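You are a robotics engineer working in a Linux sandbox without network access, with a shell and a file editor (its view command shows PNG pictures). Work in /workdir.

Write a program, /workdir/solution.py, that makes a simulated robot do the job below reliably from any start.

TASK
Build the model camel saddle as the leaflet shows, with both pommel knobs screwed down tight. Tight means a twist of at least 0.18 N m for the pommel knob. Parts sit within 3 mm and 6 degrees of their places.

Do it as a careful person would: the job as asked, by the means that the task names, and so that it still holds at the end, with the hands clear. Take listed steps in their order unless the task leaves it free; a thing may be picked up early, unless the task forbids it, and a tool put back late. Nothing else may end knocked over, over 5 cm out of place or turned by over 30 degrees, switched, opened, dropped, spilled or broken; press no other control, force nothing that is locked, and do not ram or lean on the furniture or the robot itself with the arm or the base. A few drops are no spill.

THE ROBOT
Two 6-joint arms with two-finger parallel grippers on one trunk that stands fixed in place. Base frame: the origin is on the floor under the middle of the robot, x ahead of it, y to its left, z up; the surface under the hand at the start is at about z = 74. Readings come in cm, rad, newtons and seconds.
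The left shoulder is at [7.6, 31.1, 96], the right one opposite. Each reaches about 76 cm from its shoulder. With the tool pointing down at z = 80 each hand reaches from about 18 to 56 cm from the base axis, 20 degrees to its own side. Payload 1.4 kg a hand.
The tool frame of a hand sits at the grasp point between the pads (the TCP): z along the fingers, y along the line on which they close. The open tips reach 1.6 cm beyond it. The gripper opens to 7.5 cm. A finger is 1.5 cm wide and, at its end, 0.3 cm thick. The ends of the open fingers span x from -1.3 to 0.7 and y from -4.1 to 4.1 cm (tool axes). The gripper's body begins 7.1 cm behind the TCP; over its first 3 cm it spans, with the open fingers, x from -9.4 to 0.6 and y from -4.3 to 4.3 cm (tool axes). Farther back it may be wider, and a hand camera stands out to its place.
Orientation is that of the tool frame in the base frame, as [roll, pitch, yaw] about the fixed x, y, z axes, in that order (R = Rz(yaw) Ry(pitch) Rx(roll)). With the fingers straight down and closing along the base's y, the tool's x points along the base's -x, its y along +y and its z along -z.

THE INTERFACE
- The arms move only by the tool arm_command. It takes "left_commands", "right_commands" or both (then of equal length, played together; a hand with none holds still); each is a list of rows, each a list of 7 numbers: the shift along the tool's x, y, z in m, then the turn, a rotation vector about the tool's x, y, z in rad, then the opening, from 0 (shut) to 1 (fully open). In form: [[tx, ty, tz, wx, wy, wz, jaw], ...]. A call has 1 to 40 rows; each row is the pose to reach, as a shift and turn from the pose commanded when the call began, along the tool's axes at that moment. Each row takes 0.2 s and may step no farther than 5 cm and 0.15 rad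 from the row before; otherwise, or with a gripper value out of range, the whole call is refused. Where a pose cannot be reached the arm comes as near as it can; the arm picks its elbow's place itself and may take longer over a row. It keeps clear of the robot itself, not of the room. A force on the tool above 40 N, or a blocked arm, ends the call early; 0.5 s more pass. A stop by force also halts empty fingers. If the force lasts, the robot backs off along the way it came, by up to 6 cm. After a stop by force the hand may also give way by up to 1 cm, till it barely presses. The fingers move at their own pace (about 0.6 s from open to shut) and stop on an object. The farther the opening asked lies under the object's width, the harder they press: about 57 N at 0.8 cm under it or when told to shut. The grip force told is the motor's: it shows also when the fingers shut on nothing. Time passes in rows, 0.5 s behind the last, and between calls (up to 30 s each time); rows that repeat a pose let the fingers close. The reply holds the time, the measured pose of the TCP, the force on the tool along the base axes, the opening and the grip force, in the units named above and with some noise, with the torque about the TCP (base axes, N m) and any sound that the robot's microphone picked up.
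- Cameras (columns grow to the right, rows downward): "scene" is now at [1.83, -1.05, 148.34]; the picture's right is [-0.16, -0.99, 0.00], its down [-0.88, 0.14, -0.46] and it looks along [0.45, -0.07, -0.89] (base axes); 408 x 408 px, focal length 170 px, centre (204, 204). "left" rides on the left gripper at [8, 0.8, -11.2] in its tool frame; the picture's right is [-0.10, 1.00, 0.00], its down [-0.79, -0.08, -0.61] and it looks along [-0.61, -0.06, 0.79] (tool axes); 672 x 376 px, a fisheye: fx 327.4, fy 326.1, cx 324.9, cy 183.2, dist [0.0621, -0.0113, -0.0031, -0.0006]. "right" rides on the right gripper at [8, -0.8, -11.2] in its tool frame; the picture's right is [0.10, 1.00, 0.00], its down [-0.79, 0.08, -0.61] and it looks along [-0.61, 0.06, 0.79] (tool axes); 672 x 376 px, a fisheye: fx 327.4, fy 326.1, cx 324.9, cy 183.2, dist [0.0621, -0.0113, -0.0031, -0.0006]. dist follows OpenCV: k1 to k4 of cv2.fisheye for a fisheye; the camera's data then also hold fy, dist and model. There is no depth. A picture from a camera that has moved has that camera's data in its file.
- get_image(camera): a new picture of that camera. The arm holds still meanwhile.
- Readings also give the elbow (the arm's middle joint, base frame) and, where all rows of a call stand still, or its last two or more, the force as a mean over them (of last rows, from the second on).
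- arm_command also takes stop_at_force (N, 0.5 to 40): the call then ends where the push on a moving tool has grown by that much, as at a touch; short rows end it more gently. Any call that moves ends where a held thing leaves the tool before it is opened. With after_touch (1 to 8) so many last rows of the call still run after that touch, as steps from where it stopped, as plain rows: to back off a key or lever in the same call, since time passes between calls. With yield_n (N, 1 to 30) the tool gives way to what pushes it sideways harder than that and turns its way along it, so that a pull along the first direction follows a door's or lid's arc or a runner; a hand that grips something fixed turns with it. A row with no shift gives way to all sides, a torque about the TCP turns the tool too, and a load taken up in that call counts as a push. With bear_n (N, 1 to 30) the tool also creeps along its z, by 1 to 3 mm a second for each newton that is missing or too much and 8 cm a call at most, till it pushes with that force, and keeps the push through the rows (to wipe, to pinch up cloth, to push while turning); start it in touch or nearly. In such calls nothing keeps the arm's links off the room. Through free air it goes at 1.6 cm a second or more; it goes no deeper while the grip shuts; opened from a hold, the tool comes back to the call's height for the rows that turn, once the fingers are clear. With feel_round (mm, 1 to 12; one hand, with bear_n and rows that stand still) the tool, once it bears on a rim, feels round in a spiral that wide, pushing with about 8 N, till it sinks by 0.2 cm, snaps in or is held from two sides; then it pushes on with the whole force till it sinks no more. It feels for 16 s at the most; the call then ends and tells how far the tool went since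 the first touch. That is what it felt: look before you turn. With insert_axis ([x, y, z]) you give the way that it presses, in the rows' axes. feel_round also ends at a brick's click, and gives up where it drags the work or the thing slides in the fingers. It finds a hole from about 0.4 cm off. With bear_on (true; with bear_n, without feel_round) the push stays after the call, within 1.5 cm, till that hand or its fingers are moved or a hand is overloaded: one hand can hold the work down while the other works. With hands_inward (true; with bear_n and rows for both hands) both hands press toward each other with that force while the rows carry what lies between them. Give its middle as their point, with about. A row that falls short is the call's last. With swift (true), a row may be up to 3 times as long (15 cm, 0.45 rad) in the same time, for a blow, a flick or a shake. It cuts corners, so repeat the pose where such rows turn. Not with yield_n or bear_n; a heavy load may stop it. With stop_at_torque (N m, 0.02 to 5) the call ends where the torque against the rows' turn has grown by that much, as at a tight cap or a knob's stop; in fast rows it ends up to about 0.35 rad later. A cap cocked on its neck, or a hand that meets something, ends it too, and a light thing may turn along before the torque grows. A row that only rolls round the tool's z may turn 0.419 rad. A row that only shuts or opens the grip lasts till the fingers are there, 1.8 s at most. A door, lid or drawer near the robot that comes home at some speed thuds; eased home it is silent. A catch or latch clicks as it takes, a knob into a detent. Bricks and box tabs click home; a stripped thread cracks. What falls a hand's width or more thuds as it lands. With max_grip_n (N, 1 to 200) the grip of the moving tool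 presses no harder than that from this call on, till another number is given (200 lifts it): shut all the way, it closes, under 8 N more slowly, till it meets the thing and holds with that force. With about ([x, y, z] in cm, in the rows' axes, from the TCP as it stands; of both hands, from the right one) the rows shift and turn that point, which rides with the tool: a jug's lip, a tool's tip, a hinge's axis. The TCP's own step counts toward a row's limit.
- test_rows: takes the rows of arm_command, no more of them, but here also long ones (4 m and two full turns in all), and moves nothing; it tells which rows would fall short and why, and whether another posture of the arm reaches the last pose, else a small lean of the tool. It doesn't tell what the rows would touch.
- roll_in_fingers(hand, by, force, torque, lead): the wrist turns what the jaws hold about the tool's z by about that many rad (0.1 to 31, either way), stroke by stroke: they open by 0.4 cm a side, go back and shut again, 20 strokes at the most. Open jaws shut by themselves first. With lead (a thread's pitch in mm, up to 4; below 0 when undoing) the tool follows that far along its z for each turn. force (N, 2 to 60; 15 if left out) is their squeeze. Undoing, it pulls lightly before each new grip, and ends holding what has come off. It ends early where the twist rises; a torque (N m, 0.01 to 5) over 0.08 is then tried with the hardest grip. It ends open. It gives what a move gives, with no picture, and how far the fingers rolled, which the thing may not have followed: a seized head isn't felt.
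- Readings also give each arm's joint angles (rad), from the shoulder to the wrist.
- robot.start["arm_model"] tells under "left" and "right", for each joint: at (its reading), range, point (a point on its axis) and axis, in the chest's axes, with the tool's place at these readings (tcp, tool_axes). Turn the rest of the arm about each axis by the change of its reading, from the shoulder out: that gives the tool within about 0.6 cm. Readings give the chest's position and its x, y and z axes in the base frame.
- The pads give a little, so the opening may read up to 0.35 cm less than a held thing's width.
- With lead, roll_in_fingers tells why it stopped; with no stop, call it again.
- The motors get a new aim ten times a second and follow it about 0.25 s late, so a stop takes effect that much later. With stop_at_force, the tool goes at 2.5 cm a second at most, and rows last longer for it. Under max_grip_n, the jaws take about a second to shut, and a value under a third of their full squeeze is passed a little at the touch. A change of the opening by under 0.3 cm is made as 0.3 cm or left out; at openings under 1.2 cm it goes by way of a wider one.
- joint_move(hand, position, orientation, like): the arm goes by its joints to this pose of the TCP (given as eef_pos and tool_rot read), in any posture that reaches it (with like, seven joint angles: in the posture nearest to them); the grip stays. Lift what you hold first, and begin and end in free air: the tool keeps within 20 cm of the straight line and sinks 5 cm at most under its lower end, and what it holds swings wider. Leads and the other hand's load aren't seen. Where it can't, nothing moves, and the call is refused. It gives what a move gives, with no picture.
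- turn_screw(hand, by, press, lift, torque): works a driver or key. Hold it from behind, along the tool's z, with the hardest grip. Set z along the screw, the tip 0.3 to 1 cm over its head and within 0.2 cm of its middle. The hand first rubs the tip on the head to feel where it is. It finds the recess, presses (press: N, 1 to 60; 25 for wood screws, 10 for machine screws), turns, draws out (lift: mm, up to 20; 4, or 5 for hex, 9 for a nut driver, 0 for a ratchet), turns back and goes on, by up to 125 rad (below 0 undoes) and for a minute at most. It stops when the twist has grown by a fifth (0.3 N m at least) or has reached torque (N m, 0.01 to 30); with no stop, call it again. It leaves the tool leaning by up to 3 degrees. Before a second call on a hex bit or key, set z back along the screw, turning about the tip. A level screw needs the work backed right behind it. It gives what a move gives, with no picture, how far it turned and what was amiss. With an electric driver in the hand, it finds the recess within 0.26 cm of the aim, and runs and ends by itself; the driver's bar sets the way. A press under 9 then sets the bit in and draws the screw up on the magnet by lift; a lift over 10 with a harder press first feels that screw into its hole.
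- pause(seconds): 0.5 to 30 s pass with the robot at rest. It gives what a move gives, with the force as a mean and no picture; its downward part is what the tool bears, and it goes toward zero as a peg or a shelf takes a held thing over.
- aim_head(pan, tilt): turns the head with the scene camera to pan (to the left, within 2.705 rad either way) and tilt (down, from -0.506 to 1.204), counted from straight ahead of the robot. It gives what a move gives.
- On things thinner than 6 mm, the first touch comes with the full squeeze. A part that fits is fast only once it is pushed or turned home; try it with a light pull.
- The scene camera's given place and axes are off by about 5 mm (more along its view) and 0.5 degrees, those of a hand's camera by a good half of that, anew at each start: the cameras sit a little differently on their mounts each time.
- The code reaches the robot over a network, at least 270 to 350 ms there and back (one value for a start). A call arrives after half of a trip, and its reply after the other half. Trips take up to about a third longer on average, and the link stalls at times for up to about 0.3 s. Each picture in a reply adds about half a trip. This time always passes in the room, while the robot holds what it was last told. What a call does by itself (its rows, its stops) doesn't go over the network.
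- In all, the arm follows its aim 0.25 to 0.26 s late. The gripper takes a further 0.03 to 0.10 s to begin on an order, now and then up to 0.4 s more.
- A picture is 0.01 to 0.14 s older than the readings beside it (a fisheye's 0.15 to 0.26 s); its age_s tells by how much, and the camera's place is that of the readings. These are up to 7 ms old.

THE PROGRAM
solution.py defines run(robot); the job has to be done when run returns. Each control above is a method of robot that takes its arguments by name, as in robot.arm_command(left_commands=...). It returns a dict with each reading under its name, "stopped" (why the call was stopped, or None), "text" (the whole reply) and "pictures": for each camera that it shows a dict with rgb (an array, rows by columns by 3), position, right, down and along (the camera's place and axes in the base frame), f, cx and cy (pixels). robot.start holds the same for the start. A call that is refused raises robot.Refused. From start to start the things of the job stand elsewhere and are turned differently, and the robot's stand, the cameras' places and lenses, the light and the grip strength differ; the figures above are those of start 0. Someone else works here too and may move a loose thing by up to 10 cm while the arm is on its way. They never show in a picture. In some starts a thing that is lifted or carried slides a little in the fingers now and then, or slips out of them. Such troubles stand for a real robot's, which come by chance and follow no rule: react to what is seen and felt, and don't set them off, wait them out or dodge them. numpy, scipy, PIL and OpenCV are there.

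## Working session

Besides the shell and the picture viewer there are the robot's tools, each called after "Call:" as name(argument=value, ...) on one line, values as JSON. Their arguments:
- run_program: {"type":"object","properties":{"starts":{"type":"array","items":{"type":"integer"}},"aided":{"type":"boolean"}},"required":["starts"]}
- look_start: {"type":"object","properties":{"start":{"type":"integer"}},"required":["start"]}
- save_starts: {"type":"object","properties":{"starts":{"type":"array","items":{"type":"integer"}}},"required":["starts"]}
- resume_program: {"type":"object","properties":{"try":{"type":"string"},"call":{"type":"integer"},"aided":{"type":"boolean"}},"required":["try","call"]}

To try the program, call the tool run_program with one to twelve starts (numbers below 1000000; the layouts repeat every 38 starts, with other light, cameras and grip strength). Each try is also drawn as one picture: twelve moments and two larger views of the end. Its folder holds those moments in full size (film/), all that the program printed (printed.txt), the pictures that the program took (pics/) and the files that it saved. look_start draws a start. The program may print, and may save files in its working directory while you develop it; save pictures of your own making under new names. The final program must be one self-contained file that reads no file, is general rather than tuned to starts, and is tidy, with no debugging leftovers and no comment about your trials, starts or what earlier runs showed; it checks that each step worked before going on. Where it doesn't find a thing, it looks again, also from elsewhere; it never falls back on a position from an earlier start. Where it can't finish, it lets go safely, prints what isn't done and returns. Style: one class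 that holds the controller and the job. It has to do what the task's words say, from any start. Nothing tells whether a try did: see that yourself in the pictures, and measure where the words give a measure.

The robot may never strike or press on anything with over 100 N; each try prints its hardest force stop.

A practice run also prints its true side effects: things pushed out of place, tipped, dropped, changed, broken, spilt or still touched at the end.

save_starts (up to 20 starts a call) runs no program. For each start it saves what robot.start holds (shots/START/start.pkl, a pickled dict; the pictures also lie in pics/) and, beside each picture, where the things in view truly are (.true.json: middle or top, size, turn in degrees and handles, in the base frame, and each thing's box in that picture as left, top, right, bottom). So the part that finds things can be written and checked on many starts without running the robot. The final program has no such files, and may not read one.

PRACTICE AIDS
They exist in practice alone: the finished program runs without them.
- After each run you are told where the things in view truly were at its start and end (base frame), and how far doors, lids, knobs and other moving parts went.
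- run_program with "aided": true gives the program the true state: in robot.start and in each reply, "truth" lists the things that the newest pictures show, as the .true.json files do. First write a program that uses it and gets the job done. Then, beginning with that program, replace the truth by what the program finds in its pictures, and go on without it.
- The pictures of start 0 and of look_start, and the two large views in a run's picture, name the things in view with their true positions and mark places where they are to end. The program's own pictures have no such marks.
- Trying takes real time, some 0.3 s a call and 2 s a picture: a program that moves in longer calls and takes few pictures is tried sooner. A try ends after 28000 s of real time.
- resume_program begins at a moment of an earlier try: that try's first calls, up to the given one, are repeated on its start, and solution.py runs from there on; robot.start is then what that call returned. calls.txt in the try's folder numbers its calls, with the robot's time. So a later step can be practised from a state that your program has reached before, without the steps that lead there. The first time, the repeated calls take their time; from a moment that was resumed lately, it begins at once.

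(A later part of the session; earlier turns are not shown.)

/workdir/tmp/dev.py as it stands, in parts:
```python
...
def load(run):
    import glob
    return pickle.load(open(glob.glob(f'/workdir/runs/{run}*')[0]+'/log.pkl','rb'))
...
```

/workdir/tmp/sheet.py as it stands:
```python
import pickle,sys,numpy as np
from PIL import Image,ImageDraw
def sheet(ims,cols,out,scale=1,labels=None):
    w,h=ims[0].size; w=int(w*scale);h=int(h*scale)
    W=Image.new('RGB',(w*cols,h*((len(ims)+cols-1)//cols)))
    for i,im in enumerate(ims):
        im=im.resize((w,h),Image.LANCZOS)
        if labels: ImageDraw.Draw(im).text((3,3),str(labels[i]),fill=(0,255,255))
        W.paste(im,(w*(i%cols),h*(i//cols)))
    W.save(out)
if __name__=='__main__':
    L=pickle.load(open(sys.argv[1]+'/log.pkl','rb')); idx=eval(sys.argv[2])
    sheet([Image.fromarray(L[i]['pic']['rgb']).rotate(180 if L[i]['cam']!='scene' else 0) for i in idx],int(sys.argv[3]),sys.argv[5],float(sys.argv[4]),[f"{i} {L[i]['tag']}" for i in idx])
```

```bash
cd /workdir && cat tmp/dev.py tmp/base2.py tmp/models0.py tmp/params.py
```

```text
import pickle,sys,time,json
from PIL import Image
for f in ('geo','cam','fit'): exec(open(f'/workdir/src/{f}.py').read())
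sys.path.insert(0,'/workdir/tmp')
from sheet import sheet
np.set_printoptions(precision=2,suppress=True,linewidth=200)
def load(run):
    import glob
    return pickle.load(open(glob.glob(f'/workdir/runs/{run}*')[0]+'/log.pkl','rb'))
def overlay(view,bodies,scale=2,crop=None,others=(),pad=20):
    im=cv2.resize(view.rgb,None,fx=scale,fy=scale,interpolation=cv2.INTER_CUBIC);allp=[]
    for i,(f,T) in enumerate(bodies):
        e=visible_edges(view,f,T,[b for j,b in enumerate(bodies) if j!=i]+list(others),most=5000)
        for p,s in zip(e.pixels,e.sign):
            q=(p+.5)*scale-.5
            cv2.circle(im,(int(q[0]*16),int(q[1]*16)),14,(0,255,0) if s else (0,200,255),-1,cv2.LINE_AA,4)
        allp.append(e.pixels)
    im=Image.fromarray(im)
    if crop:
        a=np.vstack(allp)
        if len(a):
            c=(a.min(0)+a.max(0))/2*scale; im=im.crop((int(c[0]-crop[0]/2),int(c[1]-crop[1]/2),int(c[0]-crop[0]/2)+crop[0],int(c[1]-crop[1]/2)+crop[1]))
    return im.rotate(180) if view.bend is not None else im
def truthT(t): return pose([t['centre'][0],t['centre'][1],t['foot_top_z'][0]],rz(rad(t['yaw'])))
def toolT(rd,h): return pose(rd[h+'_eef_pos'],Rotation.from_euler('xyz',rd[h+'_tool_rot']).as_matrix())
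def zoom(view,u0,v0,w,h,scale):
    # crop of the raw (unrotated) picture with a pixel grid
    im=cv2.resize(view.rgb[v0:v0+h,u0:u0+w],None,fx=scale,fy=scale,interpolation=cv2.INTER_CUBIC)
    im=(255*(im/255.)**.7).astype(np.uint8)
    for u in range((u0//20+1)*20,u0+w,20):
        x=int((u-u0+.5)*scale);cv2.line(im,(x,0),(x,8),(0,255,255));cv2.putText(im,str(u),(x-12,20),0,.4,(0,255,255))
        for v in range((v0//20+1)*20,v0+h,20): cv2.circle(im,(x,int((v-v0+.5)*scale)),1,(0,255,255),-1)
    for v in range((v0//20+1)*20,v0+h,20):
        y=int((v-v0+.5)*scale);cv2.line(im,(0,y),(8,y),(0,255,255));cv2.putText(im,str(v),(10,y+4),0,.4,(0,255,255))
    return Image.fromarray(im)
def crude_blind(v,h):
    pts=np.array([[0,0],[560,0],[572,90],[520,170],[442,242],[428,242],[436,80],[356,80],[356,50],[278,50],[278,226],[260,228],[148,86],[215,30],[215,0]])
    if h=='left': pts=np.array([[150,0],[117,86],[150,150],[257,244],[270,244],[256,92],[345,84],[345,46],[422,46],[424,230],[438,230],[558,88],[490,20],[490,0]])
    else: pts=pts[1:]
    m=np.zeros((376,672),np.uint8);cv2.fillPoly(m,[np.int32([671,375]-pts)],1)
    v.blind=cv2.dilate(m,np.ones((7,7),np.uint8))>0
def rectify(v,T,xs,ys,ppc=40):
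    # picture on the plane z=0 of T
    X,Y=np.meshgrid(np.arange(xs[0],xs[1],1/ppc),np.arange(ys[1],ys[0],-1/ppc))
    px=project(v,apply(inv(v.T)@T,np.dstack([X,Y,0*X]))).astype(np.float32)
    im=cv2.remap(v.rgb,px,None,cv2.INTER_CUBIC);im=(255*(im/255.)**.65).astype(np.uint8)
    for x in range(int(np.ceil(xs[0])),int(xs[1])+1):
        cv2.putText(im,str(x),(int((x-xs[0])*ppc)-4,12),0,.4,(0,255,255))
        for y in range(int(np.ceil(ys[0])),int(ys[1])+1): cv2.circle(im,(int((x-xs[0])*ppc),int((ys[1]-y)*ppc)),1,(0,255,255),-1)
    for y in range(int(np.ceil(ys[0])),int(ys[1])+1): cv2.putText(im,str(y),(2,int((ys[1]-y)*ppc)+4),0,.4,(0,255,255))
    return Image.fromarray(im)
import numpy as np, cv2, pickle
from scipy.spatial.transform import Rotation as Rot
np.set_printoptions(precision=2,suppress=True,linewidth=200)
def pose2(R,p): return pose(p,R)
def rz(a): return Rot.from_rotvec([0,0,a]).as_matrix()
def ry(a): return Rot.from_rotvec([0,a,0]).as_matrix()
def rx(a): return Rot.from_rotvec([a,0,0]).as_matrix()
DOWN=np.diag([-1.,1,-1])
def down(yaw=0,pitch=0):
    return rz(np.radians(yaw))@ry(-np.radians(pitch))@DOWN
SIDE={'left':1,'right':-1}
L1,L2,BEND=26.4,np.hypot(24.5,6),np.arctan2(6,24.5)
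LO=np.array([-2.5,-1.536,.035,-1.536,-1.536,-2.059]);HI=np.array([2.5,2.059,3.054,1.536,1.536,2.059])
def fk(h,a):
    ph=a[1]+a[2]+a[3]-np.pi; e=a[1]+a[2]-BEND
    r=2+L1*np.sin(a[1])+L2*np.sin(e)-7.4*np.sin(ph); z=96+L1*np.cos(a[1])+L2*np.cos(e)-7.4*np.cos(ph)
    R=rz(a[0])@ry(ph)@rx(a[4])@rz(a[5])@DOWN
    return pose2(R,np.array([6+r*np.cos(a[0]),30*SIDE[h]+r*np.sin(a[0]),z])+R@[4.4,0,16.63])
def ik(h,T):
    R=T[:3,:3];W=T[:3,3]-R@[4.4,0,16.63]-[6,30*SIDE[h],96]
    a0=np.arctan2(W[1],W[0]); ph,a4,a5=Rot.from_matrix(rz(-a0)@R@DOWN).as_euler('YXZ')
    r=np.hypot(W[0],W[1])-2+7.4*np.sin(ph); z=W[2]+7.4*np.cos(ph)
    c=(r*r+z*z-L1*L1-L2*L2)/(2*L1*L2)
    if abs(c)>1: return None
    e=np.arccos(c); a1=np.arctan2(r,z)-np.arctan2(L2*np.sin(e),L1+L2*np.cos(e))
    return np.array([a0,a1,e+BEND,ph+np.pi-a1-e-BEND,a4,a5])
def margin(h,T):
    a=ik(h,T)
    if a is None: return -1
    return min((a-LO).min(),(HI-a).min(),a[2]-BEND-.15)
class B:
    def __init__(s,robot):
        s.r=robot; s.last=robot.start; s.jaw={'left':1.,'right':1.}; s.log=[]; s.n=0
        s.cmd={h:s.T(h) for h in SIDE}
    def T(s,h):
        return pose2(Rot.from_euler('xyz',s.last[h+'_tool_rot']).as_matrix(),s.last[h+'_eef_pos'])
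    def take(s,r):
        s.last={**s.last,**r}; return r
    def rows(s,h,path,**kw):
        C=s.cmd[h];Ci=np.linalg.inv(C);rows=[]
        for P in path:
            D=Ci@P; rows.append([*(D[:3,3]/100),*Rot.from_matrix(D[:3,:3]).as_rotvec(),s.jaw[h]])
        r=s.take(s.r.arm_command(**{h+'_commands':rows},**kw)); s.cmd[h]=path[-1]
        T=s.T(h);P=path[-1]
        print(h,'move',P[:3,3],'err',T[:3,3]-P[:3,3],np.degrees(Rot.from_matrix(T[:3,:3]@P[:3,:3].T).as_rotvec()),r['stopped'],r[h+'_contact_force'],r[h+'_width'],r['time_s'],[(k,v) for k,v in r.items() if not k.startswith(('left_','right_','chest','head','time','text','truth','pictures','stopped')) and 'allow' not in k])
        return r
    def move(s,h,T,step=3.,rstep=.12,jaw=None,hold=1,**kw):
        if jaw is not None: s.jaw[h]=jaw
        C=s.cmd[h]; d=T[:3,3]-C[:3,3]; w=Rot.from_matrix(C[:3,:3].T@T[:3,:3]).as_rotvec()
        n=int(max(1,np.ceil(np.linalg.norm(d)/step),np.ceil(np.linalg.norm(w)/rstep)))
        path=[pose2(C[:3,:3]@Rot.from_rotvec(w*(i+1)/n).as_matrix(),C[:3,3]+d*(i+1)/n) for i in range(n)]
        return s.rows(h,path+[path[-1]]*hold,**kw)
    def jmove(s,h,T,jaw=None,hold=1):
        if jaw is not None: s.jaw[h]=jaw
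        a,b=ik(h,s.cmd[h]),ik(h,T)
        for n in range(1,200):
            path=[fk(h,a+(b-a)*i/n) for i in range(n+1)]
            if all(np.linalg.norm(p[:3,3]-q[:3,3])<4 and Rot.from_matrix(p[:3,:3].T@q[:3,:3]).magnitude()<.14 for p,q in zip(path,path[1:])): break
        path=path[1:]+[path[-1]]*hold
        for i in range(0,len(path),20): r=s.rows(h,path[i:i+20])
        return r
    def pic(s,c,tag=''):
        r=s.take(s.r.get_image(camera=c))
        s.log.append(dict(tag=tag,cam=c,pic=r['pictures'][c],truth=r.get('truth'),rd={k:v for k,v in s.last.items() if k not in('pictures','truth','arm_model')}))
        return r
    def save(s): pickle.dump(s.log,open('log.pkl','wb'))
def campose(target,dist,yaw,elev,off=15):
    # target seen at off degrees from the camera axis, away from the fingers; ray elev below horizontal
    R=down(yaw,52.4-(elev-off))
    ray=rz(np.radians(yaw))@[np.cos(np.radians(elev)),0,-np.sin(np.radians(elev))]
    return pose2(R,np.array(target)-ray*dist-R@np.array([8,0,-11.2]))
def frame_shape(p):
    S=[box([0,s*p['ry'],1.2],[p['L'],p['rw'],p['h']],p['bev']) for s in(-1,1)]
    S+=[box([s*p['cx'],0,p['cz']],[p['cw'],10,p['ch']],.15) for s in(-1,1)]
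    H=[]
    z=1.2+p['h']/2
    for i in(-1,1):
        for j in(-1,1):
            H+=rim_of_hole(rectangle(i*p['ax'],j*p['ay'],z,p['al'],p['aw']))+rim_of_hole(rectangle(i*p['lx'],j*p['ly'],z,p['ll'],p['lw']))
    return shape(S,H)
FR=dict(ry=6.0,L=25,rw=3.2,h=2.4,bev=.3,cx=11.3,cz=1.1,cw=1.8,ch=1.4,ax=8.8,ay=6.,al=1.4,aw=1.8,lx=4.8,ly=6.,ll=1.8,lw=1.0)
def seat_shape(p):
    a,b,c=p['L']/2,p['W']/2,p['c'];hx=p['hx'];m=2*hx-a
    def slab(pts,s): return solid([(s*x,y,z) for x,y in pts for z in(0,p['t'])])
    outer=[(a,0),(a,b-c),(a-c,b),(hx,b),(m+c,b),(m,b),(m,0),(m,-b),(m+c,-b),(hx,-b),(a-c,-b),(a,c-b)]
    inner=ring(p['hr'],0,(hx,0),12)[:,:2]
    S=[slab([outer[k-1],outer[k],inner[k-1],inner[k]],s) for k in range(12) for s in(-1,1)]
    return shape(S+[box([0,0,p['t']/2],[2*m,2*b,p['t']]),box([0,0,p['top']-1],[p['cl'],p['cw'],2],p['bev'])])
SE=dict(L=21.6,W=5.4,c=1.0,t=1.0,hr=.85,hx=8.8,top=2.7,cl=13.6,cw=5.0,bev=.5)
def collar_shape(p): return shape([lathe([(p['r'],0),(p['r'],p['h'])])],rim_of_hole(ring(p['ri'],p['h'],sides=16)))
CO=dict(r=1.12,h=3.,ri=.85)
def knob_shape(p): return shape([lathe([(p['rn'],0),(p['rn'],p['z0']+.1)]),lathe([(p['r0'],p['z0']),(p['r'],p['z1']),(p['r'],p['z2']),(p['rt'],p['z3'])],rad(80))])
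KN=dict(rn=1.1,z0=1.3,r0=1.5,r=1.67,z1=1.5,z2=2.5,rt=1.1,z3=2.9)
def lattice_shape(p):
    S=[box([0,0,p['top']-p['th']/2],[p['L'],p['tw'],p['th']]),box([0,0,1.5+p['bh']/2],[p['bL'],p['bw'],p['bh']])]
    for s in(-1,1):
        for t in(-1,1): S.append(rod([s*p['sx']-t*p['dx'],t*p['sy'],p['z0']],[s*p['sx']+t*p['dx'],t*p['sy'],p['z1']],p['sr']))
    return shape(S)
LA=dict(top=7.3,th=1.3,L=13.6,tw=1.3,bh=.8,bL=13.6,bw=1.2,sx=3.2,dx=2.6,sy=0.01,z0=2.2,z1=6.2,sr=.28)
def arch_shape(p):
    def prism(pts): return solid([(s*p['t']/2,y,z) for y,z in pts for s in(-1,1)])
    S=[]
    for s in(-1,1):
        S.append(prism([(s*p['yi'],1.5),(s*p['yo'],1.5),(s*p['yo'],p['zo']),(s*p['yi'],p['zi']+.5),(s*p['yi'],p['zi'])]))
        S.append(prism([(s*p['yi'],p['zi']),(s*p['yo'],p['zo']),(s*p['yt'],p['zt']),(0,p['zt']),(0,p['za'])]))
    S.append(lathe([(p['rp'],p['zt']-.1),(p['rp'],p['zp'])]))
    S.append(lathe([(p['rs'],p['zp']-.1),(p['rs'],p['zs']-.2),(p['rs']-.12,p['zs'])]))
    return shape(S)
AR=dict(t=1.6,yi=4.8,yo=7.2,zo=6.7,zi=5.7,yt=2.5,zt=10.9,za=8.5,rp=.72,zp=14.9,rs=.3,zs=16.5)
def rack_shape(p): return shape([box([0,0,p['h']/2],[p['a'],p['b'],p['h']],p['bev'])])
KINDS={'saddle frame':(frame_shape,FR),'arch rack':(rack_shape,dict(a=11,b=16,h=2.6,bev=.12)),'lattice rack':(rack_shape,dict(a=15,b=10,h=2.6,bev=.12)),'saddle seat':(seat_shape,SE),'pommel collar':(collar_shape,CO),'pommel knob':(knob_shape,KN),'side lattice':(lattice_shape,LA),'saddle arch':(arch_shape,AR)}
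for k,p in {'saddle frame': {'ry': 6.013, 'L': 24.991, 'rw': 3.361, 'h': 2.4, 'bev': 0.35, 'cx': 10.967, 'cz': 0.754, 'cw': 1.844, 'ch': 1.362, 'ax': 8.785, 'ay': 5.975, 'al': 1.44, 'aw': 1.891, 'lx': 4.989, 'ly': 5.975, 'll': 1.729, 'lw': 1.059}, 'arch rack': {'a': 10.986, 'b': 15.912, 'h': 2.659, 'bev': 0.162}, 'lattice rack': {'a': 14.916, 'b': 9.898, 'h': 2.547, 'bev': 0.062}, 'saddle seat': {'L': 21.55, 'W': 5.37, 'c': 0.997, 't': 1.015, 'hr': 0.927, 'hx': 8.773, 'top': 2.648, 'cl': 13.028, 'cw': 5.132, 'bev': 0.45}, 'pommel collar': {'r': 1.144, 'h': 2.935, 'ri': 0.923}, 'pommel knob': {'rn': 1.132, 'z0': 1.531, 'r0': 1.55, 'r': 1.672, 'z1': 1.8, 'z2': 2.759, 'rt': 0.989, 'z3': 3.137}, 'side lattice': {'top': 7.189, 'th': 1.097, 'L': 13.508, 'tw': 1.288, 'bh': 0.785, 'bL': 13.514, 'bw': 1.317, 'sx': 3.038, 'dx': 2.379, 'sy': -0.047, 'z0': 2.311, 'z1': 6.106, 'sr': 0.315}, 'saddle arch': {'t': 1.727, 'yi': 4.84, 'yo': 7.162, 'zo': 6.734, 'zi': 5.962, 'yt': 2.602, 'zt': 11.275, 'za': 9.002, 'rp': 0.783, 'zp': 15.006, 'rs': 0.304, 'zs': 16.547}}.items(): KINDS[k][1].update(p)
```

```bash
cd /workdir && cat tmp/job.py tmp/aid.py tmp/fing.py tmp/sheet.py tmp/tab.py; python3 tmp/tab.py
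```

```text
M={k:f(p) for k,(f,p) in KINDS.items()}
def true_tool(b,h,tag,E):
    r=b.pic(h,tag);v=make_view(r['pictures'][h]);crude_blind(v,h)
    mount=inv(b.T(h))@v.T;T0=v.T
    mv=[(M[t['name']],truthT(t),freedom(.03,.03,0,0,0,.005)) for t in r['truth'] if t['name'] in M and t['tilt']<2 and t['foot_top_z'][0]<75.3]
    best=None;rng=np.random.default_rng(0)
    for k in range(5):
        v.T=fk(h,ik(h,b.T(h))+rad(E))@mount@twist(k*rng.normal(size=6)*[.1,.1,.1,.004,.004,.004])
        f=fit_edges(v,mv,freedom(1,1,1,.05,.05,.05),reaches=(14,8,4,2))
        if best is None or f.shares@f.amounts>best.shares@best.amounts: best=f
    b.log[-1]['cam_true']=best.camera
    print('  fit',best.shares@best.amounts/best.amounts.sum())
    return best.camera@inv(mount)
ER={'right':[0,-1.7,2.5,-2.6,.6,1],'left':[-.4,-2,2.8,-4,-.4,-1.5]}
def servo(b,h,T,tag):
    for k in range(2):
        A=true_tool(b,h,tag,ER[h]);print('  off',untwist(inv(T)@A))
        b.move(h,b.cmd[h]@inv(A)@T)
def run(robot):
    b=B(robot);h='right'
    b.jmove(h,pose([27,-22,86],down(0,-10)))
    for j in(1,.66,.33,0):
        b.move(h,b.cmd[h],jaw=j,hold=5);b.pic(h,'jaw')
    b.jmove('left',pose([26,22,86],down(0,-10)))
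    for j in(1,.66,.33,0):
        b.move('left',b.cmd['left'],jaw=j,hold=5);b.pic('left','jaw')
    b.jmove('left',pose([24,30,96],down()),jaw=1)
    P=pose([33,0,88],down(10,0));b.jmove(h,P,jaw=1)
    for ax in range(3):
        for d in(0,.2,.4,.8,2,.8,.4,.2,0,-.4,-2,-.4):
            b.move(h,pose(np.eye(3)[ax]*d)@P);b.pic(h,f'hys {ax} {d}')
    # lattice
    t=[t for t in robot.start['truth'] if t['name']=='side lattice'][0]
    G=pose([t['centre'][0],t['centre'][1],82.0],down(t['yaw']+180))
    b.jmove(h,raised(G,10));b.move(h,raised(G,4));servo(b,h,raised(G,4),'prelat')
    b.move(h,raised(b.cmd[h],-4),jaw=.5,step=1);b.pic(h,'atlat')
    b.move(h,b.cmd[h],jaw=0,hold=5);b.pic(h,'griplat')
    b.move(h,raised(b.cmd[h],2),step=.5);b.pic(h,'liftlat')
    b.move(h,raised(b.cmd[h],6));b.pic(h,'liftlat')
    b.jmove(h,pose([32,-9,90],down(0)));b.pic(h,'heldlat')
    for tg,dist,el,yaw in[([32,-8,85],26,25,-90),([32,-8,85],22,15,-80),([32,-8,95],28,15,-80)]:
        T=campose(tg,dist,yaw,el);print(margin('left',T))
        if margin('left',T)>.02: b.jmove('left',T);b.pic('left','sidelat')
    for y in(40,80,-40):
        b.jmove(h,pose([32,-14,90],down(y)));b.pic('left','sidelat')
    b.jmove(h,pose([30,-30,96],down(0)))
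    b.jmove('left',pose([28,20,96],down(-20)))
    h='left'
    t=[t for t in robot.start['truth'] if t['name']=='saddle arch'][0]
    G=truthT(t)@pose([0,-3.5,9.6],down(90,15));print(margin(h,raised(G,9)))
    b.jmove(h,pose([32,28,97],down(0,15)));b.move(h,raised(G,9));b.move(h,raised(G,5));servo(b,h,raised(G,5),'prearch')
    b.move(h,raised(b.cmd[h],-5),jaw=.55,step=1);b.pic(h,'atarch')
    b.move(h,b.cmd[h],jaw=0,hold=5);b.pic(h,'griparch')
    b.move(h,raised(b.cmd[h],2),step=.5);b.pic(h,'liftarch')
    b.move(h,raised(b.cmd[h],3));b.pic(h,'liftarch')
    b.move(h,pose([-19,0,0])@b.cmd[h]);b.move(h,pose([26,8,93],down(0,15)));b.pic(h,'heldarch')
    for tg,dist,el,yaw in[([29,8,85],24,15,80),([29,8,92],28,15,80)]:
        T=campose(tg,dist,yaw,el);print(margin('right',T))
        if margin('right',T)>.02: b.jmove('right',T);b.pic('right','sidearch')
    b.jmove('right',campose([29,8,84],27,80,15))
    for y in(-40,-80):
        b.jmove(h,pose([26,14,93],down(y,15)));b.pic('right','sidearch')
    b.save()
def crude_blind(v,h):
    pts=np.array([[0,0],[560,0],[572,90],[520,170],[442,242],[428,242],[436,80],[356,80],[356,50],[278,50],[278,226],[260,228],[148,86],[215,30],[215,0]])
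    if h=='left': pts=np.array([[150,0],[117,86],[150,150],[257,244],[270,244],[256,92],[345,84],[345,46],[422,46],[424,230],[438,230],[558,88],[490,20],[490,0]])
    else: pts=pts[1:]
    m=np.zeros((376,672),np.uint8);cv2.fillPoly(m,[np.int32([671,375]-pts)],1)
    v.blind=cv2.dilate(m,np.ones((7,7),np.uint8))>0
def truthT(t): return pose([t['centre'][0],t['centre'][1],t['foot_top_z'][0]],rz(rad(t['yaw'])))
exec(open('tmp/dev.py').read())
from scipy.spatial import cKDTree
def finger(p):
    def lv(z,f,b,t): return [(x,y,z) for x in(f,b) for y in(0,t)]
    a=lv(p['z0'],p['f0'],p['b0'],p['t0']);b=lv(p['z1'],p['f1'],p['b1'],p['t1']);c=lv(p['z2'],p['f2'],p['b2'],p['t2'])
    return shape([solid(a+b,np.pi),solid(b+c,np.pi)],hidden=[box([-4.4,1.25,-6.3],[10,2.6,2.4])],spacing=.15)
p=dict(z0=1.55,f0=.55,b0=-.7,t0=.25,z1=-1.2,f1=.5,b1=-2.6,t1=.78,z2=-5,f2=.35,b2=-5.2,t2=2.55)
pics=[]
L=load('006')
for i in range(8): pics.append((('0',L[i]['cam']),L[i]['pic'],L[i]['rd'],3))
for s in range(1,38):
    d=pickle.load(open(f'shots/{s}/start.pkl','rb'))
    for h in('left','right'): pics.append(((s,h),d['pictures'][h],d,1))
keys=list(dict.fromkeys(k for k,*_ in pics));off={k:np.zeros(6) for k in keys};V=[]
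for k,pic,rd,w in pics:
    v=make_view(pic);v.T=inv(toolT(rd,k[1]))@v.T;V.append((v,v.T.copy()))
names=[n for n in p if n not in('z2',)]
for reach in(14,14,10,8,6,4,3,3,2,2,2):
    F=finger(p);dP={}
    for n in names:
        m=finger({**p,n:p[n]+.002});G=lambda m:np.c_[m.P,.3*(m.N1+m.N2)]
        d,j=cKDTree(G(m)).query(G(F));g=(m.P[j]-F.P)/.002;g[d>.01]=0;dP[n]=g
    nv=6*len(keys)+len(names);H=np.zeros((nv,nv));g=np.zeros(nv);sh=[]
    for (k,pic,rd,ww),(v,T0) in zip(pics,V):
        v.T=T0@twist(off[k]);a=b=0
        B=[(F,pose([0,s*rd[k[1]+'_width']/2,0],np.diag([1,s,1]))) for s in(-1,1)]
        for bi in(0,1):
            e=visible_edges(v,F,B[bi][1],[B[1-bi],(F,B[bi][1]@pose([0,0,-100]))]);miss,st=edge_candidates(v,e,reach);w=max(reach*.3,.7)
            e.weight*=e.sign*(e.P[:,2]>-4.3)
            tc=inv(v.T)@B[bi][1];X=apply(tc,e.P)
            sl=np.stack([((project(v,X+d)-e.pixels)*e.normal).sum(1) for d in .01*np.eye(3)],1)*100
            be=st*np.exp(-.5*(miss/w)**2);W=be/(be.sum(1,keepdims=True)+.15)*e.weight[:,None]/w**2*ww
            J=np.zeros((len(X),nv));o=6*keys.index(k);J[:,o:o+6]=-np.c_[sl,np.cross(X,sl)]
            for ni,n in enumerate(names): J[:,6*len(keys)+ni]=((sl@tc[:3,:3])*dP[n][e.index]).sum(1)
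            H+=J.T@(J*W.sum(1,keepdims=True));g+=J.T@(W*miss).sum(1);a+=e.weight@(st*np.exp(-.5*miss**2)).max(1);b+=e.weight.sum()
        sh.append(a/b)
    sig=np.r_[np.tile([.17,.17,.2,.004,.004,.004],len(keys)),[.1]*len(names)]
    x=np.linalg.solve(H+np.diag(sig**-2),g-np.r_[np.concatenate([off[k] for k in keys]),np.zeros(len(names))]/sig**2)
    for i,k in enumerate(keys): off[k]+=x[6*i:6*i+6]
    for i,n in enumerate(names): p[n]+=x[6*len(keys)+i]
print(np.array(sh));print({k:round(float(v),2) for k,v in p.items()})
O=np.array([off[k] for k in keys]);O[:,3:]=np.degrees(O[:,3:]);print(O[:2],O.mean(0),O.std(0),np.abs(O).max(0))
ims=[]
for i in(0,3,6,12):
    k,pic,rd,_=pics[i];v=V[i][0];ims.append(overlay(v,[(F,pose([0,s*rd[k[1]+'_width']/2,0],np.diag([1,s,1]))) for s in(-1,1)],scale=2,crop=(900,380)))
sheet(ims,2,'tmp/a.png')
# robot beam, from the scene picture
d=pickle.load(open('shots/0/start.pkl','rb'));v=make_view(d['pictures']['scene'])
for px in((62,269),(326,231),(341,304),(53,361),(204,313)):
    r=v.T[:3,:3]@rays_of(v,px);print([v.T[:3,3]+r*(z-v.T[2,3])/r[2] for z in(89.3,74)])
import pickle,sys,numpy as np
from PIL import Image,ImageDraw
def sheet(ims,cols,out,scale=1,labels=None):
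    w,h=ims[0].size; w=int(w*scale);h=int(h*scale)
    W=Image.new('RGB',(w*cols,h*((len(ims)+cols-1)//cols)))
    for i,im in enumerate(ims):
        im=im.resize((w,h),Image.LANCZOS)
        if labels: ImageDraw.Draw(im).text((3,3),str(labels[i]),fill=(0,255,255))
        W.paste(im,(w*(i%cols),h*(i//cols)))
    W.save(out)
if __name__=='__main__':
    L=pickle.load(open(sys.argv[1]+'/log.pkl','rb')); idx=eval(sys.argv[2])
    sheet([Image.fromarray(L[i]['pic']['rgb']).rotate(180 if L[i]['cam']!='scene' else 0) for i in idx],int(sys.argv[3]),sys.argv[5],float(sys.argv[4]),[f"{i} {L[i]['tag']}" for i in idx])
import json,pickle,glob,numpy as np
for s in range(38):
    T={}
    for c in ['scene','left','right']:
        for t in json.load(open(f'shots/{s}/pics/000_{c}.true.json'))['things']:
            T[(t['name'],tuple(t['centre']))]=t
    d=pickle.load(open(f'shots/{s}/start.pkl','rb'))
    o=''
    for n in ['saddle frame','arch rack','lattice rack','saddle seat','pommel collar','pommel knob']:
        for k,t in T.items():
            if k[0]==n: o+=f" {n.split()[1 if 'rack' not in n else 0][:3]}({t['centre'][0]:.0f},{t['centre'][1]:.0f}"+(f",{t['yaw']:.0f})" if 'pommel' not in n else ')')
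    z=[t['foot_top_z'][0] for t in T.values() if t['name']=='saddle frame']
    print(s,z,d['pictures']['scene']['f'],np.round(d['pictures']['scene']['position']),o,set(k[0] for k in T)-{'saddle frame','arch rack','lattice rack','saddle seat','pommel collar','pommel knob','saddle arch','side lattice'}, set((k[0],tuple(t['size'])) for k,t in T.items()) if s<2 else '')
0 [74.0] 169.8 [  2.  -1. 148.]  fra(40,3,144) arc(46,24,-88) lat(51,-24,-93) sea(33,-36,-131) col(31,32) col(59,34) kno(61,-29) kno(38,-17) set() {('pommel knob', (3.4, 3.4, 3.1)), ('saddle frame', (25.0, 15.2, 2.4)), ('saddle arch', (1.8, 14.4, 16.5)), ('arch rack', (11.0, 16.0, 2.6)), ('saddle seat', (21.6, 5.4, 2.7)), ('lattice rack', (15.0, 10.0, 2.6)), ('pommel collar', (2.3, 2.3, 3.0)), ('side lattice', (13.6, 1.3, 7.3))}
1 [74.0] 153.4 [  1.  -0. 148.]  fra(32,5,-169) arc(49,33,-79) lat(46,-20,-94) sea(28,-22,110) col(50,8) col(29,20) kno(48,-43) kno(49,-33) {'leaflet'} {('pommel knob', (3.4, 3.4, 3.1)), ('saddle frame', (25.0, 15.2, 2.4)), ('saddle arch', (1.8, 14.4, 16.5)), ('arch rack', (11.0, 16.0, 2.6)), ('saddle seat', (21.6, 5.4, 2.7)), ('lattice rack', (15.0, 10.0, 2.6)), ('leaflet', (42.0, 19.3, 26.5)), ('pommel collar', (2.3, 2.3, 3.0)), ('side lattice', (13.6, 1.3, 7.3))}
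2 [74.0] 161.5 [  1.   2. 148.]  fra(33,16,-2) arc(46,47,-126) lat(50,-2,-79) sea(30,-7,130) col(44,29) col(26,44) kno(47,-19) kno(63,-14) {'leaflet'} 
3 [74.0] 183.9 [  2.  -0. 149.]  fra(34,-1,2) arc(47,19,-98) lat(50,-21,-80) sea(25,-24,-122) col(32,33) col(40,35) kno(35,-39) kno(39,-30) {'leaflet'} 
4 [74.0] 198.8 [  1.   0. 148.]  fra(42,6,-73) arc(46,37,-108) lat(48,-18,-90) sea(30,-26,-24) col(48,49) col(28,7) kno(31,-36) kno(61,-16) set() 
5 [74.0] 179.5 [  2.  -1. 149.]  fra(58,-3,56) lat(40,-28,-159) sea(25,-23,30) col(41,4) col(49,20) kno(34,-4) kno(28,-37) set() 
6 [74.0] 190.0 [  1.   1. 148.]  fra(48,16,95) arc(47,39,-85) lat(48,-8,-92) sea(32,-27,-149) col(23,13) col(27,46) kno(22,4) kno(27,-1) {'leaflet'} 
7 [74.0] 207.4 [  2.   2. 148.]  fra(38,21,0) arc(41,39,-99) lat(45,-6,-99) sea(24,-12,-76) col(21,24) col(22,42) kno(49,-22) kno(70,-5) set() 
8 [74.0] 209.0 [  2.  -0. 148.]  fra(40,3,158) arc(48,28,-72) lat(45,-28,-99) sea(30,-24,118) col(19,18) col(34,27) kno(58,-32) kno(52,-43) {'leaflet'} 
9 [74.0] 195.3 [  3.   1. 150.]  fra(48,18,-167) arc(47,44,-105) sea(41,-26,-114) col(34,46) col(31,38) kno(52,-24) kno(45,4) set() 
10 [74.0] 153.8 [  2.   1. 149.]  fra(34,-2,-173) arc(46,18,-66) lat(56,-20,-97) sea(38,-24,-29) col(38,34) col(24,16) kno(39,-36) kno(66,-40) set() 
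11 [74.0] 175.3 [  2.  -0. 148.]  fra(34,17,-165) arc(48,36,-87) lat(45,-14,-90) sea(34,-36,-114) col(28,31) col(55,19) kno(32,-9) kno(46,2) set() 
12 [74.0] 192.2 [  3.   1. 149.]  fra(43,18,-178) arc(49,40,-97) lat(42,-19,-94) sea(48,1,-7) col(24,20) col(24,27) kno(54,-15) kno(65,-23) set() 
13 [74.0] 177.9 [  2.   2. 149.]  fra(36,-0,-44) arc(32,36,-43) sea(60,-14,-44) col(41,28) col(39,22) kno(42,-18) kno(50,15) {'leaflet'} 
14 [74.0] 194.7 [  1.   1. 148.]  fra(41,15,-106) arc(36,39,-81) lat(37,-13,-103) sea(21,2,-86) col(48,38) col(25,21) kno(39,-30) kno(66,-15) {'leaflet'} 
15 [74.0] 205.7 [  2.   0. 148.]  fra(35,9,8) arc(38,30,-71) lat(46,-16,-97) sea(36,-21,-88) col(53,23) col(21,26) kno(30,-39) kno(23,-4) {'leaflet'} 
16 [74.0] 185.8 [  2.   1. 149.]  fra(40,10,-10) arc(46,38,-75) lat(50,-17,-87) sea(33,-24,127) col(32,45) col(51,25) kno(56,-31) kno(41,-3) {'leaflet'} 
17 [74.0] 183.7 [  1.   2. 148.]  fra(39,14,27) arc(45,40,-96) lat(51,-10,-90) sea(29,-16,-102) col(31,43) col(22,45) kno(40,-7) kno(60,-11) set() 
18 [74.0] 157.8 [  3.   0. 149.]  fra(53,10,-86) arc(53,38,-67) lat(53,-14,-95) sea(34,-18,-117) col(38,13) col(28,21) kno(68,3) kno(55,-27) set() 
19 [74.0] 208.2 [  2.   0. 148.]  fra(42,6,-97) arc(38,32,-87) lat(47,-21,-61) sea(30,-20,-113) col(20,6) col(22,32) kno(42,-42) kno(60,-37) {'leaflet'} 
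20 [74.0] 160.5 [  2.   1. 149.]  fra(44,12,-90) arc(51,39,-63) sea(28,-10,-98) col(38,28) col(28,10) kno(56,-31) kno(58,-3) set() 
21 [74.0] 161.1 [  2.   2. 149.]  fra(42,20,155) arc(38,48,-82) lat(52,-6,-99) sea(36,-10,-98) col(22,28) col(22,9) kno(47,-20) kno(56,-28) {'leaflet'} 
22 [74.0] 201.0 [  2.   1. 149.]  fra(43,5,175) arc(36,28,-58) sea(40,-19,42) col(55,23) col(41,47) kno(25,-20) kno(65,-37) set() 
23 [74.0] 157.4 [  1.   1. 148.]  fra(40,8,-147) arc(44,30,-90) lat(50,-18,-92) sea(30,-23,-124) col(19,19) kno(49,-31) kno(61,-24) {'leaflet'} 
24 [74.0] 202.5 [  2.   2. 148.]  fra(42,15,-84) arc(35,38,-72) lat(41,-9,-89) sea(27,-8,-98) col(37,51) col(21,15) kno(51,-24) kno(54,-4) set() 
25 [74.0] 197.8 [  2.   1. 148.]  fra(44,6,-1) arc(37,30,-56) lat(50,-15,-105) sea(23,4,83) col(36,50) col(24,28) kno(38,-29) kno(47,-35) {'leaflet'} 
26 [74.0] 196.9 [  2.   1. 148.]  fra(49,8,-20) arc(45,30,-86) lat(54,-20,-121) sea(26,-17,-70) col(29,-1) col(52,40) kno(47,-34) kno(63,-38) set() 
27 [74.0] 202.3 [  1.   2. 148.]  fra(36,22,-33) arc(49,49,-52) lat(50,-4,-72) sea(38,-23,3) col(20,48) col(35,50) kno(33,-2) kno(57,10) set() 
28 [74.0] 168.2 [  2.   2. 149.]  fra(49,20,27) arc(51,43,-102) sea(40,-9,-86) col(51,55) col(26,27) kno(33,-15) kno(41,-28) set() 
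29 [74.0] 183.2 [  2.   0. 148.]  fra(36,8,91) arc(42,33,-73) lat(43,-18,-121) sea(26,-18,119) col(27,38) col(51,3) kno(38,-41) kno(59,-33) {'leaflet'} 
30 [74.0] 188.4 [  1.   0. 148.]  fra(45,17,74) arc(49,40,-82) lat(51,-15,-85) sea(29,-30,-83) col(27,2) col(37,40) kno(46,-31) kno(71,-6) set() 
31 [74.0] 173.2 [  2.  -0. 149.]  fra(52,8,1) arc(41,29,-85) sea(37,-35,-59) col(64,30) col(30,8) kno(41,-5) kno(36,-20) set() 
32 [74.0] 175.2 [  3.   1. 150.]  fra(48,6,0) arc(53,27,-96) sea(49,-22,-88) col(35,18) col(52,49) kno(38,-5) kno(42,-11) set() 
33 [74.0] 199.0 [  2.   1. 148.]  fra(46,7,-23) arc(48,34,-115) lat(54,-21,-98) sea(39,-20,78) col(22,23) col(33,32) kno(72,-29) kno(56,-34) set() 
34 [74.0] 156.9 [  2.   1. 148.]  fra(46,12,-118) arc(40,35,-93) lat(39,-15,-88) sea(23,-16,-102) col(26,8) kno(61,-22) kno(50,-27) {'leaflet'} 
35 [74.0] 210.9 [  2.   1. 148.]  fra(30,18,53) arc(42,44,-69) lat(50,-8,-72) sea(27,-14,-94) col(25,37) col(48,18) kno(46,-32) kno(57,-22) {'leaflet'} 
36 [74.0] 156.7 [  1.  -0. 148.]  fra(50,9,-87) arc(40,30,-94) lat(50,-14,-94) sea(31,-25,59) col(23,38) col(26,12) kno(66,-10) kno(70,-27) set() 
37 [74.0] 207.3 [  2.   1. 148.]  fra(42,9,-138) arc(54,33,-94) lat(48,-15,-82) sea(32,-20,-74) col(32,26) col(32,47) kno(75,-20) kno(41,-30) set() 
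```

View /workdir/start0/pics/000_scene.png

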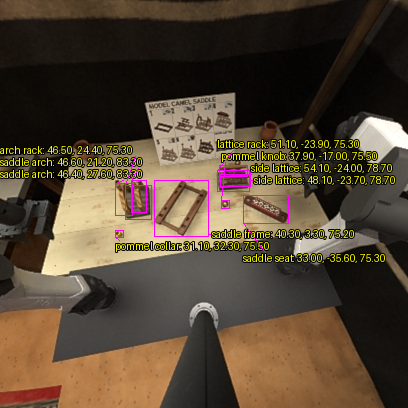

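```bash
cd /workdir && mkdir -p old && cp src/*.py old/ && python3 - <<'E'
import json
for s in (1,13):
    for t in json.load(open(f'shots/{s}/pics/000_scene.true.json'))['things']: print(t)
E
python3 tmp/sheet.py runs/006_start0 "[0,2,3,46,50,51,53,59,63,64,65,66]" 3 0.8 tmp/a.png; cat runs/006_start0/printed.txt | sed -n 14,60p | cut -c1-170
```

```text
{'name': 'saddle frame', 'centre': [31.5, 4.6, 75.2], 'size': [25.0, 15.2, 2.4], 'yaw': -169.0, 'tilt': 0, 'foot_top_z': [74.0, 76.4], 'box': [173, 181, 212, 229]}
{'name': 'saddle arch', 'centre': [48.8, 35.7, 83.3], 'size': [1.8, 14.4, 16.5], 'yaw': -79.0, 'tilt': 0, 'foot_top_z': [75.1, 91.6], 'box': [120, 159, 137, 189]}
{'name': 'side lattice', 'centre': [43.1, -20.1, 78.7], 'size': [13.6, 1.3, 7.3], 'yaw': -94.0, 'tilt': 0, 'foot_top_z': [75.1, 82.4], 'box': [224, 175, 253, 184]}
{'name': 'pommel collar', 'centre': [49.6, 8.1, 75.5], 'size': [2.3, 2.3, 3.0], 'yaw': 131.0, 'tilt': 0, 'foot_top_z': [74.0, 77.0]}
{'name': 'saddle arch', 'centre': [50.0, 29.4, 83.3], 'size': [1.8, 14.4, 16.5], 'yaw': -79.0, 'tilt': 0, 'foot_top_z': [75.1, 91.6], 'box': [135, 156, 149, 186]}
{'name': 'side lattice', 'centre': [49.1, -20.6, 78.7], 'size': [13.6, 1.3, 7.3], 'yaw': -94.0, 'tilt': 0, 'foot_top_z': [75.1, 82.4], 'box': [224, 166, 252, 175]}
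{'name': 'pommel collar', 'centre': [29.4, 19.9, 75.5], 'size': [2.3, 2.3, 3.0], 'yaw': 116.0, 'tilt': 0, 'foot_top_z': [74.0, 77.0]}
{'name': 'saddle seat', 'centre': [28.2, -22.5, 75.3], 'size': [21.6, 5.4, 2.7], 'yaw': 110.0, 'tilt': 0, 'foot_top_z': [74.0, 76.7], 'box': [224, 198, 264, 221]}
{'name': 'pommel knob', 'centre': [47.5, -42.7, 75.5], 'size': [3.4, 3.4, 3.1], 'yaw': -19.0, 'tilt': 0, 'foot_top_z': [74.0, 77.1], 'box': [272, 172, 280, 179]}
{'name': 'pommel knob', 'centre': [48.9, -33.1, 75.5], 'size': [3.4, 3.4, 3.1], 'yaw': 100.0, 'tilt': 0, 'foot_top_z': [74.0, 77.1], 'box': [255, 170, 262, 177]}
{'name': 'arch rack', 'centre': [49.4, 32.6, 75.3], 'size': [11.0, 16.0, 2.6], 'yaw': -79.0, 'tilt': 0, 'foot_top_z': [74.0, 76.6], 'box': [130, 163, 153, 193]}
{'name': 'lattice rack', 'centre': [46.1, -20.4, 75.3], 'size': [15.0, 10.0, 2.6], 'yaw': -94.0, 'tilt': 0, 'foot_top_z': [74.0, 76.6], 'box': [222, 170, 251, 189]}
{'name': 'leaflet', 'centre': [72.6, 2.7, 87.3], 'size': [42.0, 19.3, 26.5], 'yaw': -90.0, 'tilt': 0, 'foot_top_z': [74.0, 100.5], 'box': [147, 96, 234, 158]}
{'name': 'saddle frame', 'centre': [36.5, -0.5, 75.2], 'size': [25.0, 15.2, 2.4], 'yaw': -44.0, 'tilt': 0, 'foot_top_z': [74.0, 76.4], 'box': [197, 196, 262, 249]}
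{'name': 'saddle arch', 'centre': [29.4, 37.7, 83.3], 'size': [1.8, 14.4, 16.5], 'yaw': -43.0, 'tilt': 0, 'foot_top_z': [75.1, 91.6], 'box': [132, 192, 151, 224]}
{'name': 'side lattice', 'centre': [67.5, -6.0, 78.7], 'size': [13.6, 1.3, 7.3], 'yaw': -26.0, 'tilt': 0, 'foot_top_z': [75.1, 82.4], 'box': [245, 154, 265, 178]}
{'name': 'pommel collar', 'centre': [41.4, 27.5, 75.5], 'size': [2.3, 2.3, 3.0], 'yaw': 174.0, 'tilt': 0, 'foot_top_z': [74.0, 77.0], 'box': [172, 192, 178, 199]}
{'name': 'saddle arch', 'centre': [34.1, 33.3, 83.3], 'size': [1.8, 14.4, 16.5], 'yaw': -43.0, 'tilt': 0, 'foot_top_z': [75.1, 91.6], 'box': [147, 185, 165, 217]}
{'name': 'side lattice', 'centre': [70.1, -0.6, 78.7], 'size': [13.6, 1.3, 7.3], 'yaw': -26.0, 'tilt': 0, 'foot_top_z': [75.1, 82.4], 'box': [236, 148, 255, 172]}
{'name': 'pommel collar', 'centre': [38.8, 21.7, 75.5], 'size': [2.3, 2.3, 3.0], 'yaw': -32.0, 'tilt': 0, 'foot_top_z': [74.0, 77.0], 'box': [182, 200, 187, 207]}
{'name': 'saddle seat', 'centre': [60.0, -14.4, 75.3], 'size': [21.6, 5.4, 2.7], 'yaw': -44.0, 'tilt': 0, 'foot_top_z': [74.0, 76.7], 'box': [247, 184, 270, 200]}
{'name': 'pommel knob', 'centre': [42.4, -18.0, 75.5], 'size': [3.4, 3.4, 3.1], 'yaw': 111.0, 'tilt': 0, 'foot_top_z': [74.0, 77.1], 'box': [267, 215, 275, 223]}
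{'name': 'pommel knob', 'centre': [50.2, 15.3, 75.5], 'size': [3.4, 3.4, 3.1], 'yaw': -165.0, 'tilt': 0, 'foot_top_z': [74.0, 77.1], 'box': [201, 183, 208, 191]}
{'name': 'arch rack', 'centre': [31.8, 35.5, 75.3], 'size': [11.0, 16.0, 2.6], 'yaw': -43.0, 'tilt': 0, 'foot_top_z': [74.0, 76.6], 'box': [133, 193, 170, 229]}
{'name': 'leaflet', 'centre': [61.6, 39.5, 87.3], 'size': [42.0, 19.3, 26.5], 'yaw': -49.0, 'tilt': 0, 'foot_top_z': [74.0, 100.5], 'box': [104, 99, 210, 187]}
right move [33.2  0.  88. ] err [0.03 0.1  0.15] [0.48 0.09 0.12] None [-1.0, -0.6, 0.0] 7.49 35.6 []
right move [33.4  0.  88. ] err [0.02 0.17 0.19] [0.49 0.03 0.  ] None [-0.9, -1.0, -0.2] 7.49 37.5 []
right move [33.8  0.  88. ] err [-0.12  0.19  0.1 ] [0.37 0.07 0.  ] None [-1.3, -0.5, -0.4] 7.49 39.6 []
right move [35.  0. 88.] err [-0.08  0.17  0.17] [ 0.5  -0.03 -0.11] None [-1.0, -2.3, -0.6] 7.49 41.5 []
right move [33.8  0.  88. ] err [-0.01 -0.19 -0.33] [-0.38  0.98  0.01] None [1.5, 1.7, -0.3] 7.49 43.4 []
right move [33.4  0.  88. ] err [-0.01 -0.1  -0.19] [-0.29  0.76  0.12] None [2.0, 2.5, 0.1] 7.49 45.2 []
right move [33.2  0.  88. ] err [ 0.04 -0.1  -0.21] [-0.29  0.76  0.12] None [4.3, 3.2, -0.1] 7.49 47.1 []
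right move [33.  0. 88.] err [ 0.01 -0.11 -0.27] [-0.29  0.76  0.12] None [0.9, 1.5, -0.1] 7.49 49.0 []
right move [32.6  0.  88. ] err [ 0.03 -0.02 -0.18] [-0.29  0.76  0.12] None [3.5, 3.4, 0.7] 7.49 50.8 []
right move [31.  0. 88.] err [ 0.02 -0.03 -0.17] [-0.21  0.66  0.12] None [-0.4, 0.6, -1.4] 7.49 52.6 []
right move [32.6  0.  88. ] err [-0.03  0.26  0.21] [ 0.63 -0.06  0.  ] None [-1.3, -0.8, 0.2] 7.49 54.5 []
right move [33.  0. 88.] err [-0.09  0.21  0.08] [0.37 0.07 0.  ] None [-2.2, -0.7, 0.2] 7.49 56.3 []
right move [33.   0.2 88. ] err [-0.04  0.17  0.09] [0.48 0.09 0.  ] None [-1.8, -1.4, -0.1] 7.49 58.2 []
right move [33.   0.4 88. ] err [0.05 0.14 0.14] [ 0.5  -0.03  0.12] None [-1.5, -0.1, 0.6] 7.49 60.1 []
right move [33.   0.8 88. ] err [0.15 0.09 0.11] [ 0.5  -0.03  0.  ] None [-0.5, -1.7, -0.5] 7.49 62.0 []
right move [33.  2. 88.] err [0.04 0.11 0.02] [ 0.5  -0.03  0.12] None [-1.3, -1.5, -0.1] 7.49 63.8 []
right move [33.   0.8 88. ] err [-0.3   0.06 -0.4 ] [-0.38  0.98  0.01] None [1.8, 2.0, -0.9] 7.49 65.6 []
right move [33.   0.4 88. ] err [-0.19  0.11 -0.19] [-0.23  0.77 -0.11] None [0.9, 1.5, 0.1] 7.49 67.5 []
right move [33.   0.2 88. ] err [-0.16  0.15 -0.21] [-0.23  0.77  0.  ] None [0.9, 0.5, 0.9] 7.49 69.3 []
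right move [33.  0. 88.] err [-0.2   0.14 -0.25] [-0.23  0.77  0.  ] None [1.4, 2.1, 0.6] 7.49 71.2 []
right move [33.  -0.4 88. ] err [-0.18  0.14 -0.27] [-0.23  0.77  0.  ] None [1.0, 2.6, -0.2] 7.49 73.0 []
right move [33. -2. 88.] err [-0.22  0.08 -0.23] [-0.23  0.77  0.  ] None [2.0, 1.9, 0.2] 7.49 74.9 []
right move [33.  -0.4 88. ] err [0.15 0.05 0.14] [ 0.52 -0.14  0.  ] None [-1.3, -1.9, -0.3] 7.49 76.8 []
right move [33.  0. 88.] err [0.12 0.03 0.13] [0.48 0.09 0.12] None [-0.4, -1.4, -0.1] 7.49 78.6 []
right move [33.   0.  88.2] err [ 0.11 -0.    0.07] [0.42 0.13 0.12] None [-1.6, -1.4, 0.0] 7.49 80.5 []
right move [33.   0.  88.4] err [0.11 0.02 0.  ] [0.42 0.13 0.12] None [-0.2, -0.9, -0.8] 7.49 82.3 []
right move [33.   0.  88.8] err [ 0.07  0.05 -0.09] [0.23 0.22 0.12] None [-0.4, 0.3, -0.1] 7.49 84.2 []
right move [33.  0. 90.] err [ 0.05 -0.01 -0.4 ] [-0.    0.52  0.12] None [-0.6, -0.8, -0.1] 7.49 86.1 []
right move [33.   0.  88.8] err [0.02 0.02 0.04] [0.15 0.32 0.06] None [1.1, 0.3, -0.2] 7.49 87.9 []
right move [33.   0.  88.4] err [0.02 0.02 0.19] [0.27 0.34 0.06] None [0.1, 1.3, 0.2] 7.49 89.8 []
right move [33.   0.  88.2] err [0.   0.02 0.25] [0.29 0.23 0.06] None [0.0, 0.2, -0.6] 7.49 91.7 []
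right move [33.  0. 88.] err [0.02 0.05 0.28] [0.29 0.23 0.06] None [0.5, -0.2, 0.2] 7.49 93.5 []
right move [33.   0.  87.6] err [ 0.03 -0.02  0.28] [0.29 0.22 0.  ] None [-2.8, -3.4, -0.6] 7.49 95.3 []
right move [33.  0. 86.] err [0.05 0.06 0.27] [0.29 0.22 0.  ] None [1.5, -0.1, 0.4] 7.49 97.1 []
right move [33.   0.  87.6] err [-0.02 -0.04 -0.53] [-0.23  0.77  0.  ] None [0.6, -0.6, -0.8] 7.49 99.0 []
right move [ 48.1 -23.7  92. ] err [-0.1   0.1  -0.18] [-0.1   0.21 -0.22] None [-0.2, -0.6, 0.3] 7.49 102.7 []
right move [ 48.1 -23.7  86. ] err [-0.04  0.1   0.15] [-0.12 -0.09 -0.11] None [3.8, 1.3, 0.4] 7.49 104.3 []
  fit 0.77867620178829
  off [-0.18  0.2  -0.2   0.03 -0.02 -0.02]
right move [ 48.28 -23.9   85.8 ] err [-0.05  0.16  0.08] [ 0.08 -0.18  0.29] None [-0.9, -0.3, -1.1] 7.49 106.6 []
  fit 0.7530469821189818
  off [-0.05 -0.02  0.11 -0.   -0.   -0.01]
right move [ 48.27 -23.94  85.92] err [0.04 0.17 0.08] [ 0.24 -0.28  0.53] None [-1.3, -0.4, -0.7] 7.49 109.0 []
right move [ 48.27 -23.94  81.92] err [-0.03  0.18  0.29] [ 0.06 -0.26  0.3 ] None [0.9, -0.5, -0.4] 3.8 110.8 []
right move [ 48.27 -23.94  81.92] err [-0.04  0.07  0.19] [ 0.13 -0.1   0.12] None [-1.0, 0.1, -0.9] 1.22 113.6 []
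right move [ 48.27 -23.94  83.92] err [-0.05  0.06 -0.65] [-0.09  0.67  0.1 ] None [0.8, -0.5, -0.9] 1.22 116.2 []
right move [ 48.27 -23.94  89.92] err [ 0.03  0.02 -0.52] [-0.05  0.43  0.11] None [0.2, 0.5, -2.1] 1.22 118.2 []
```

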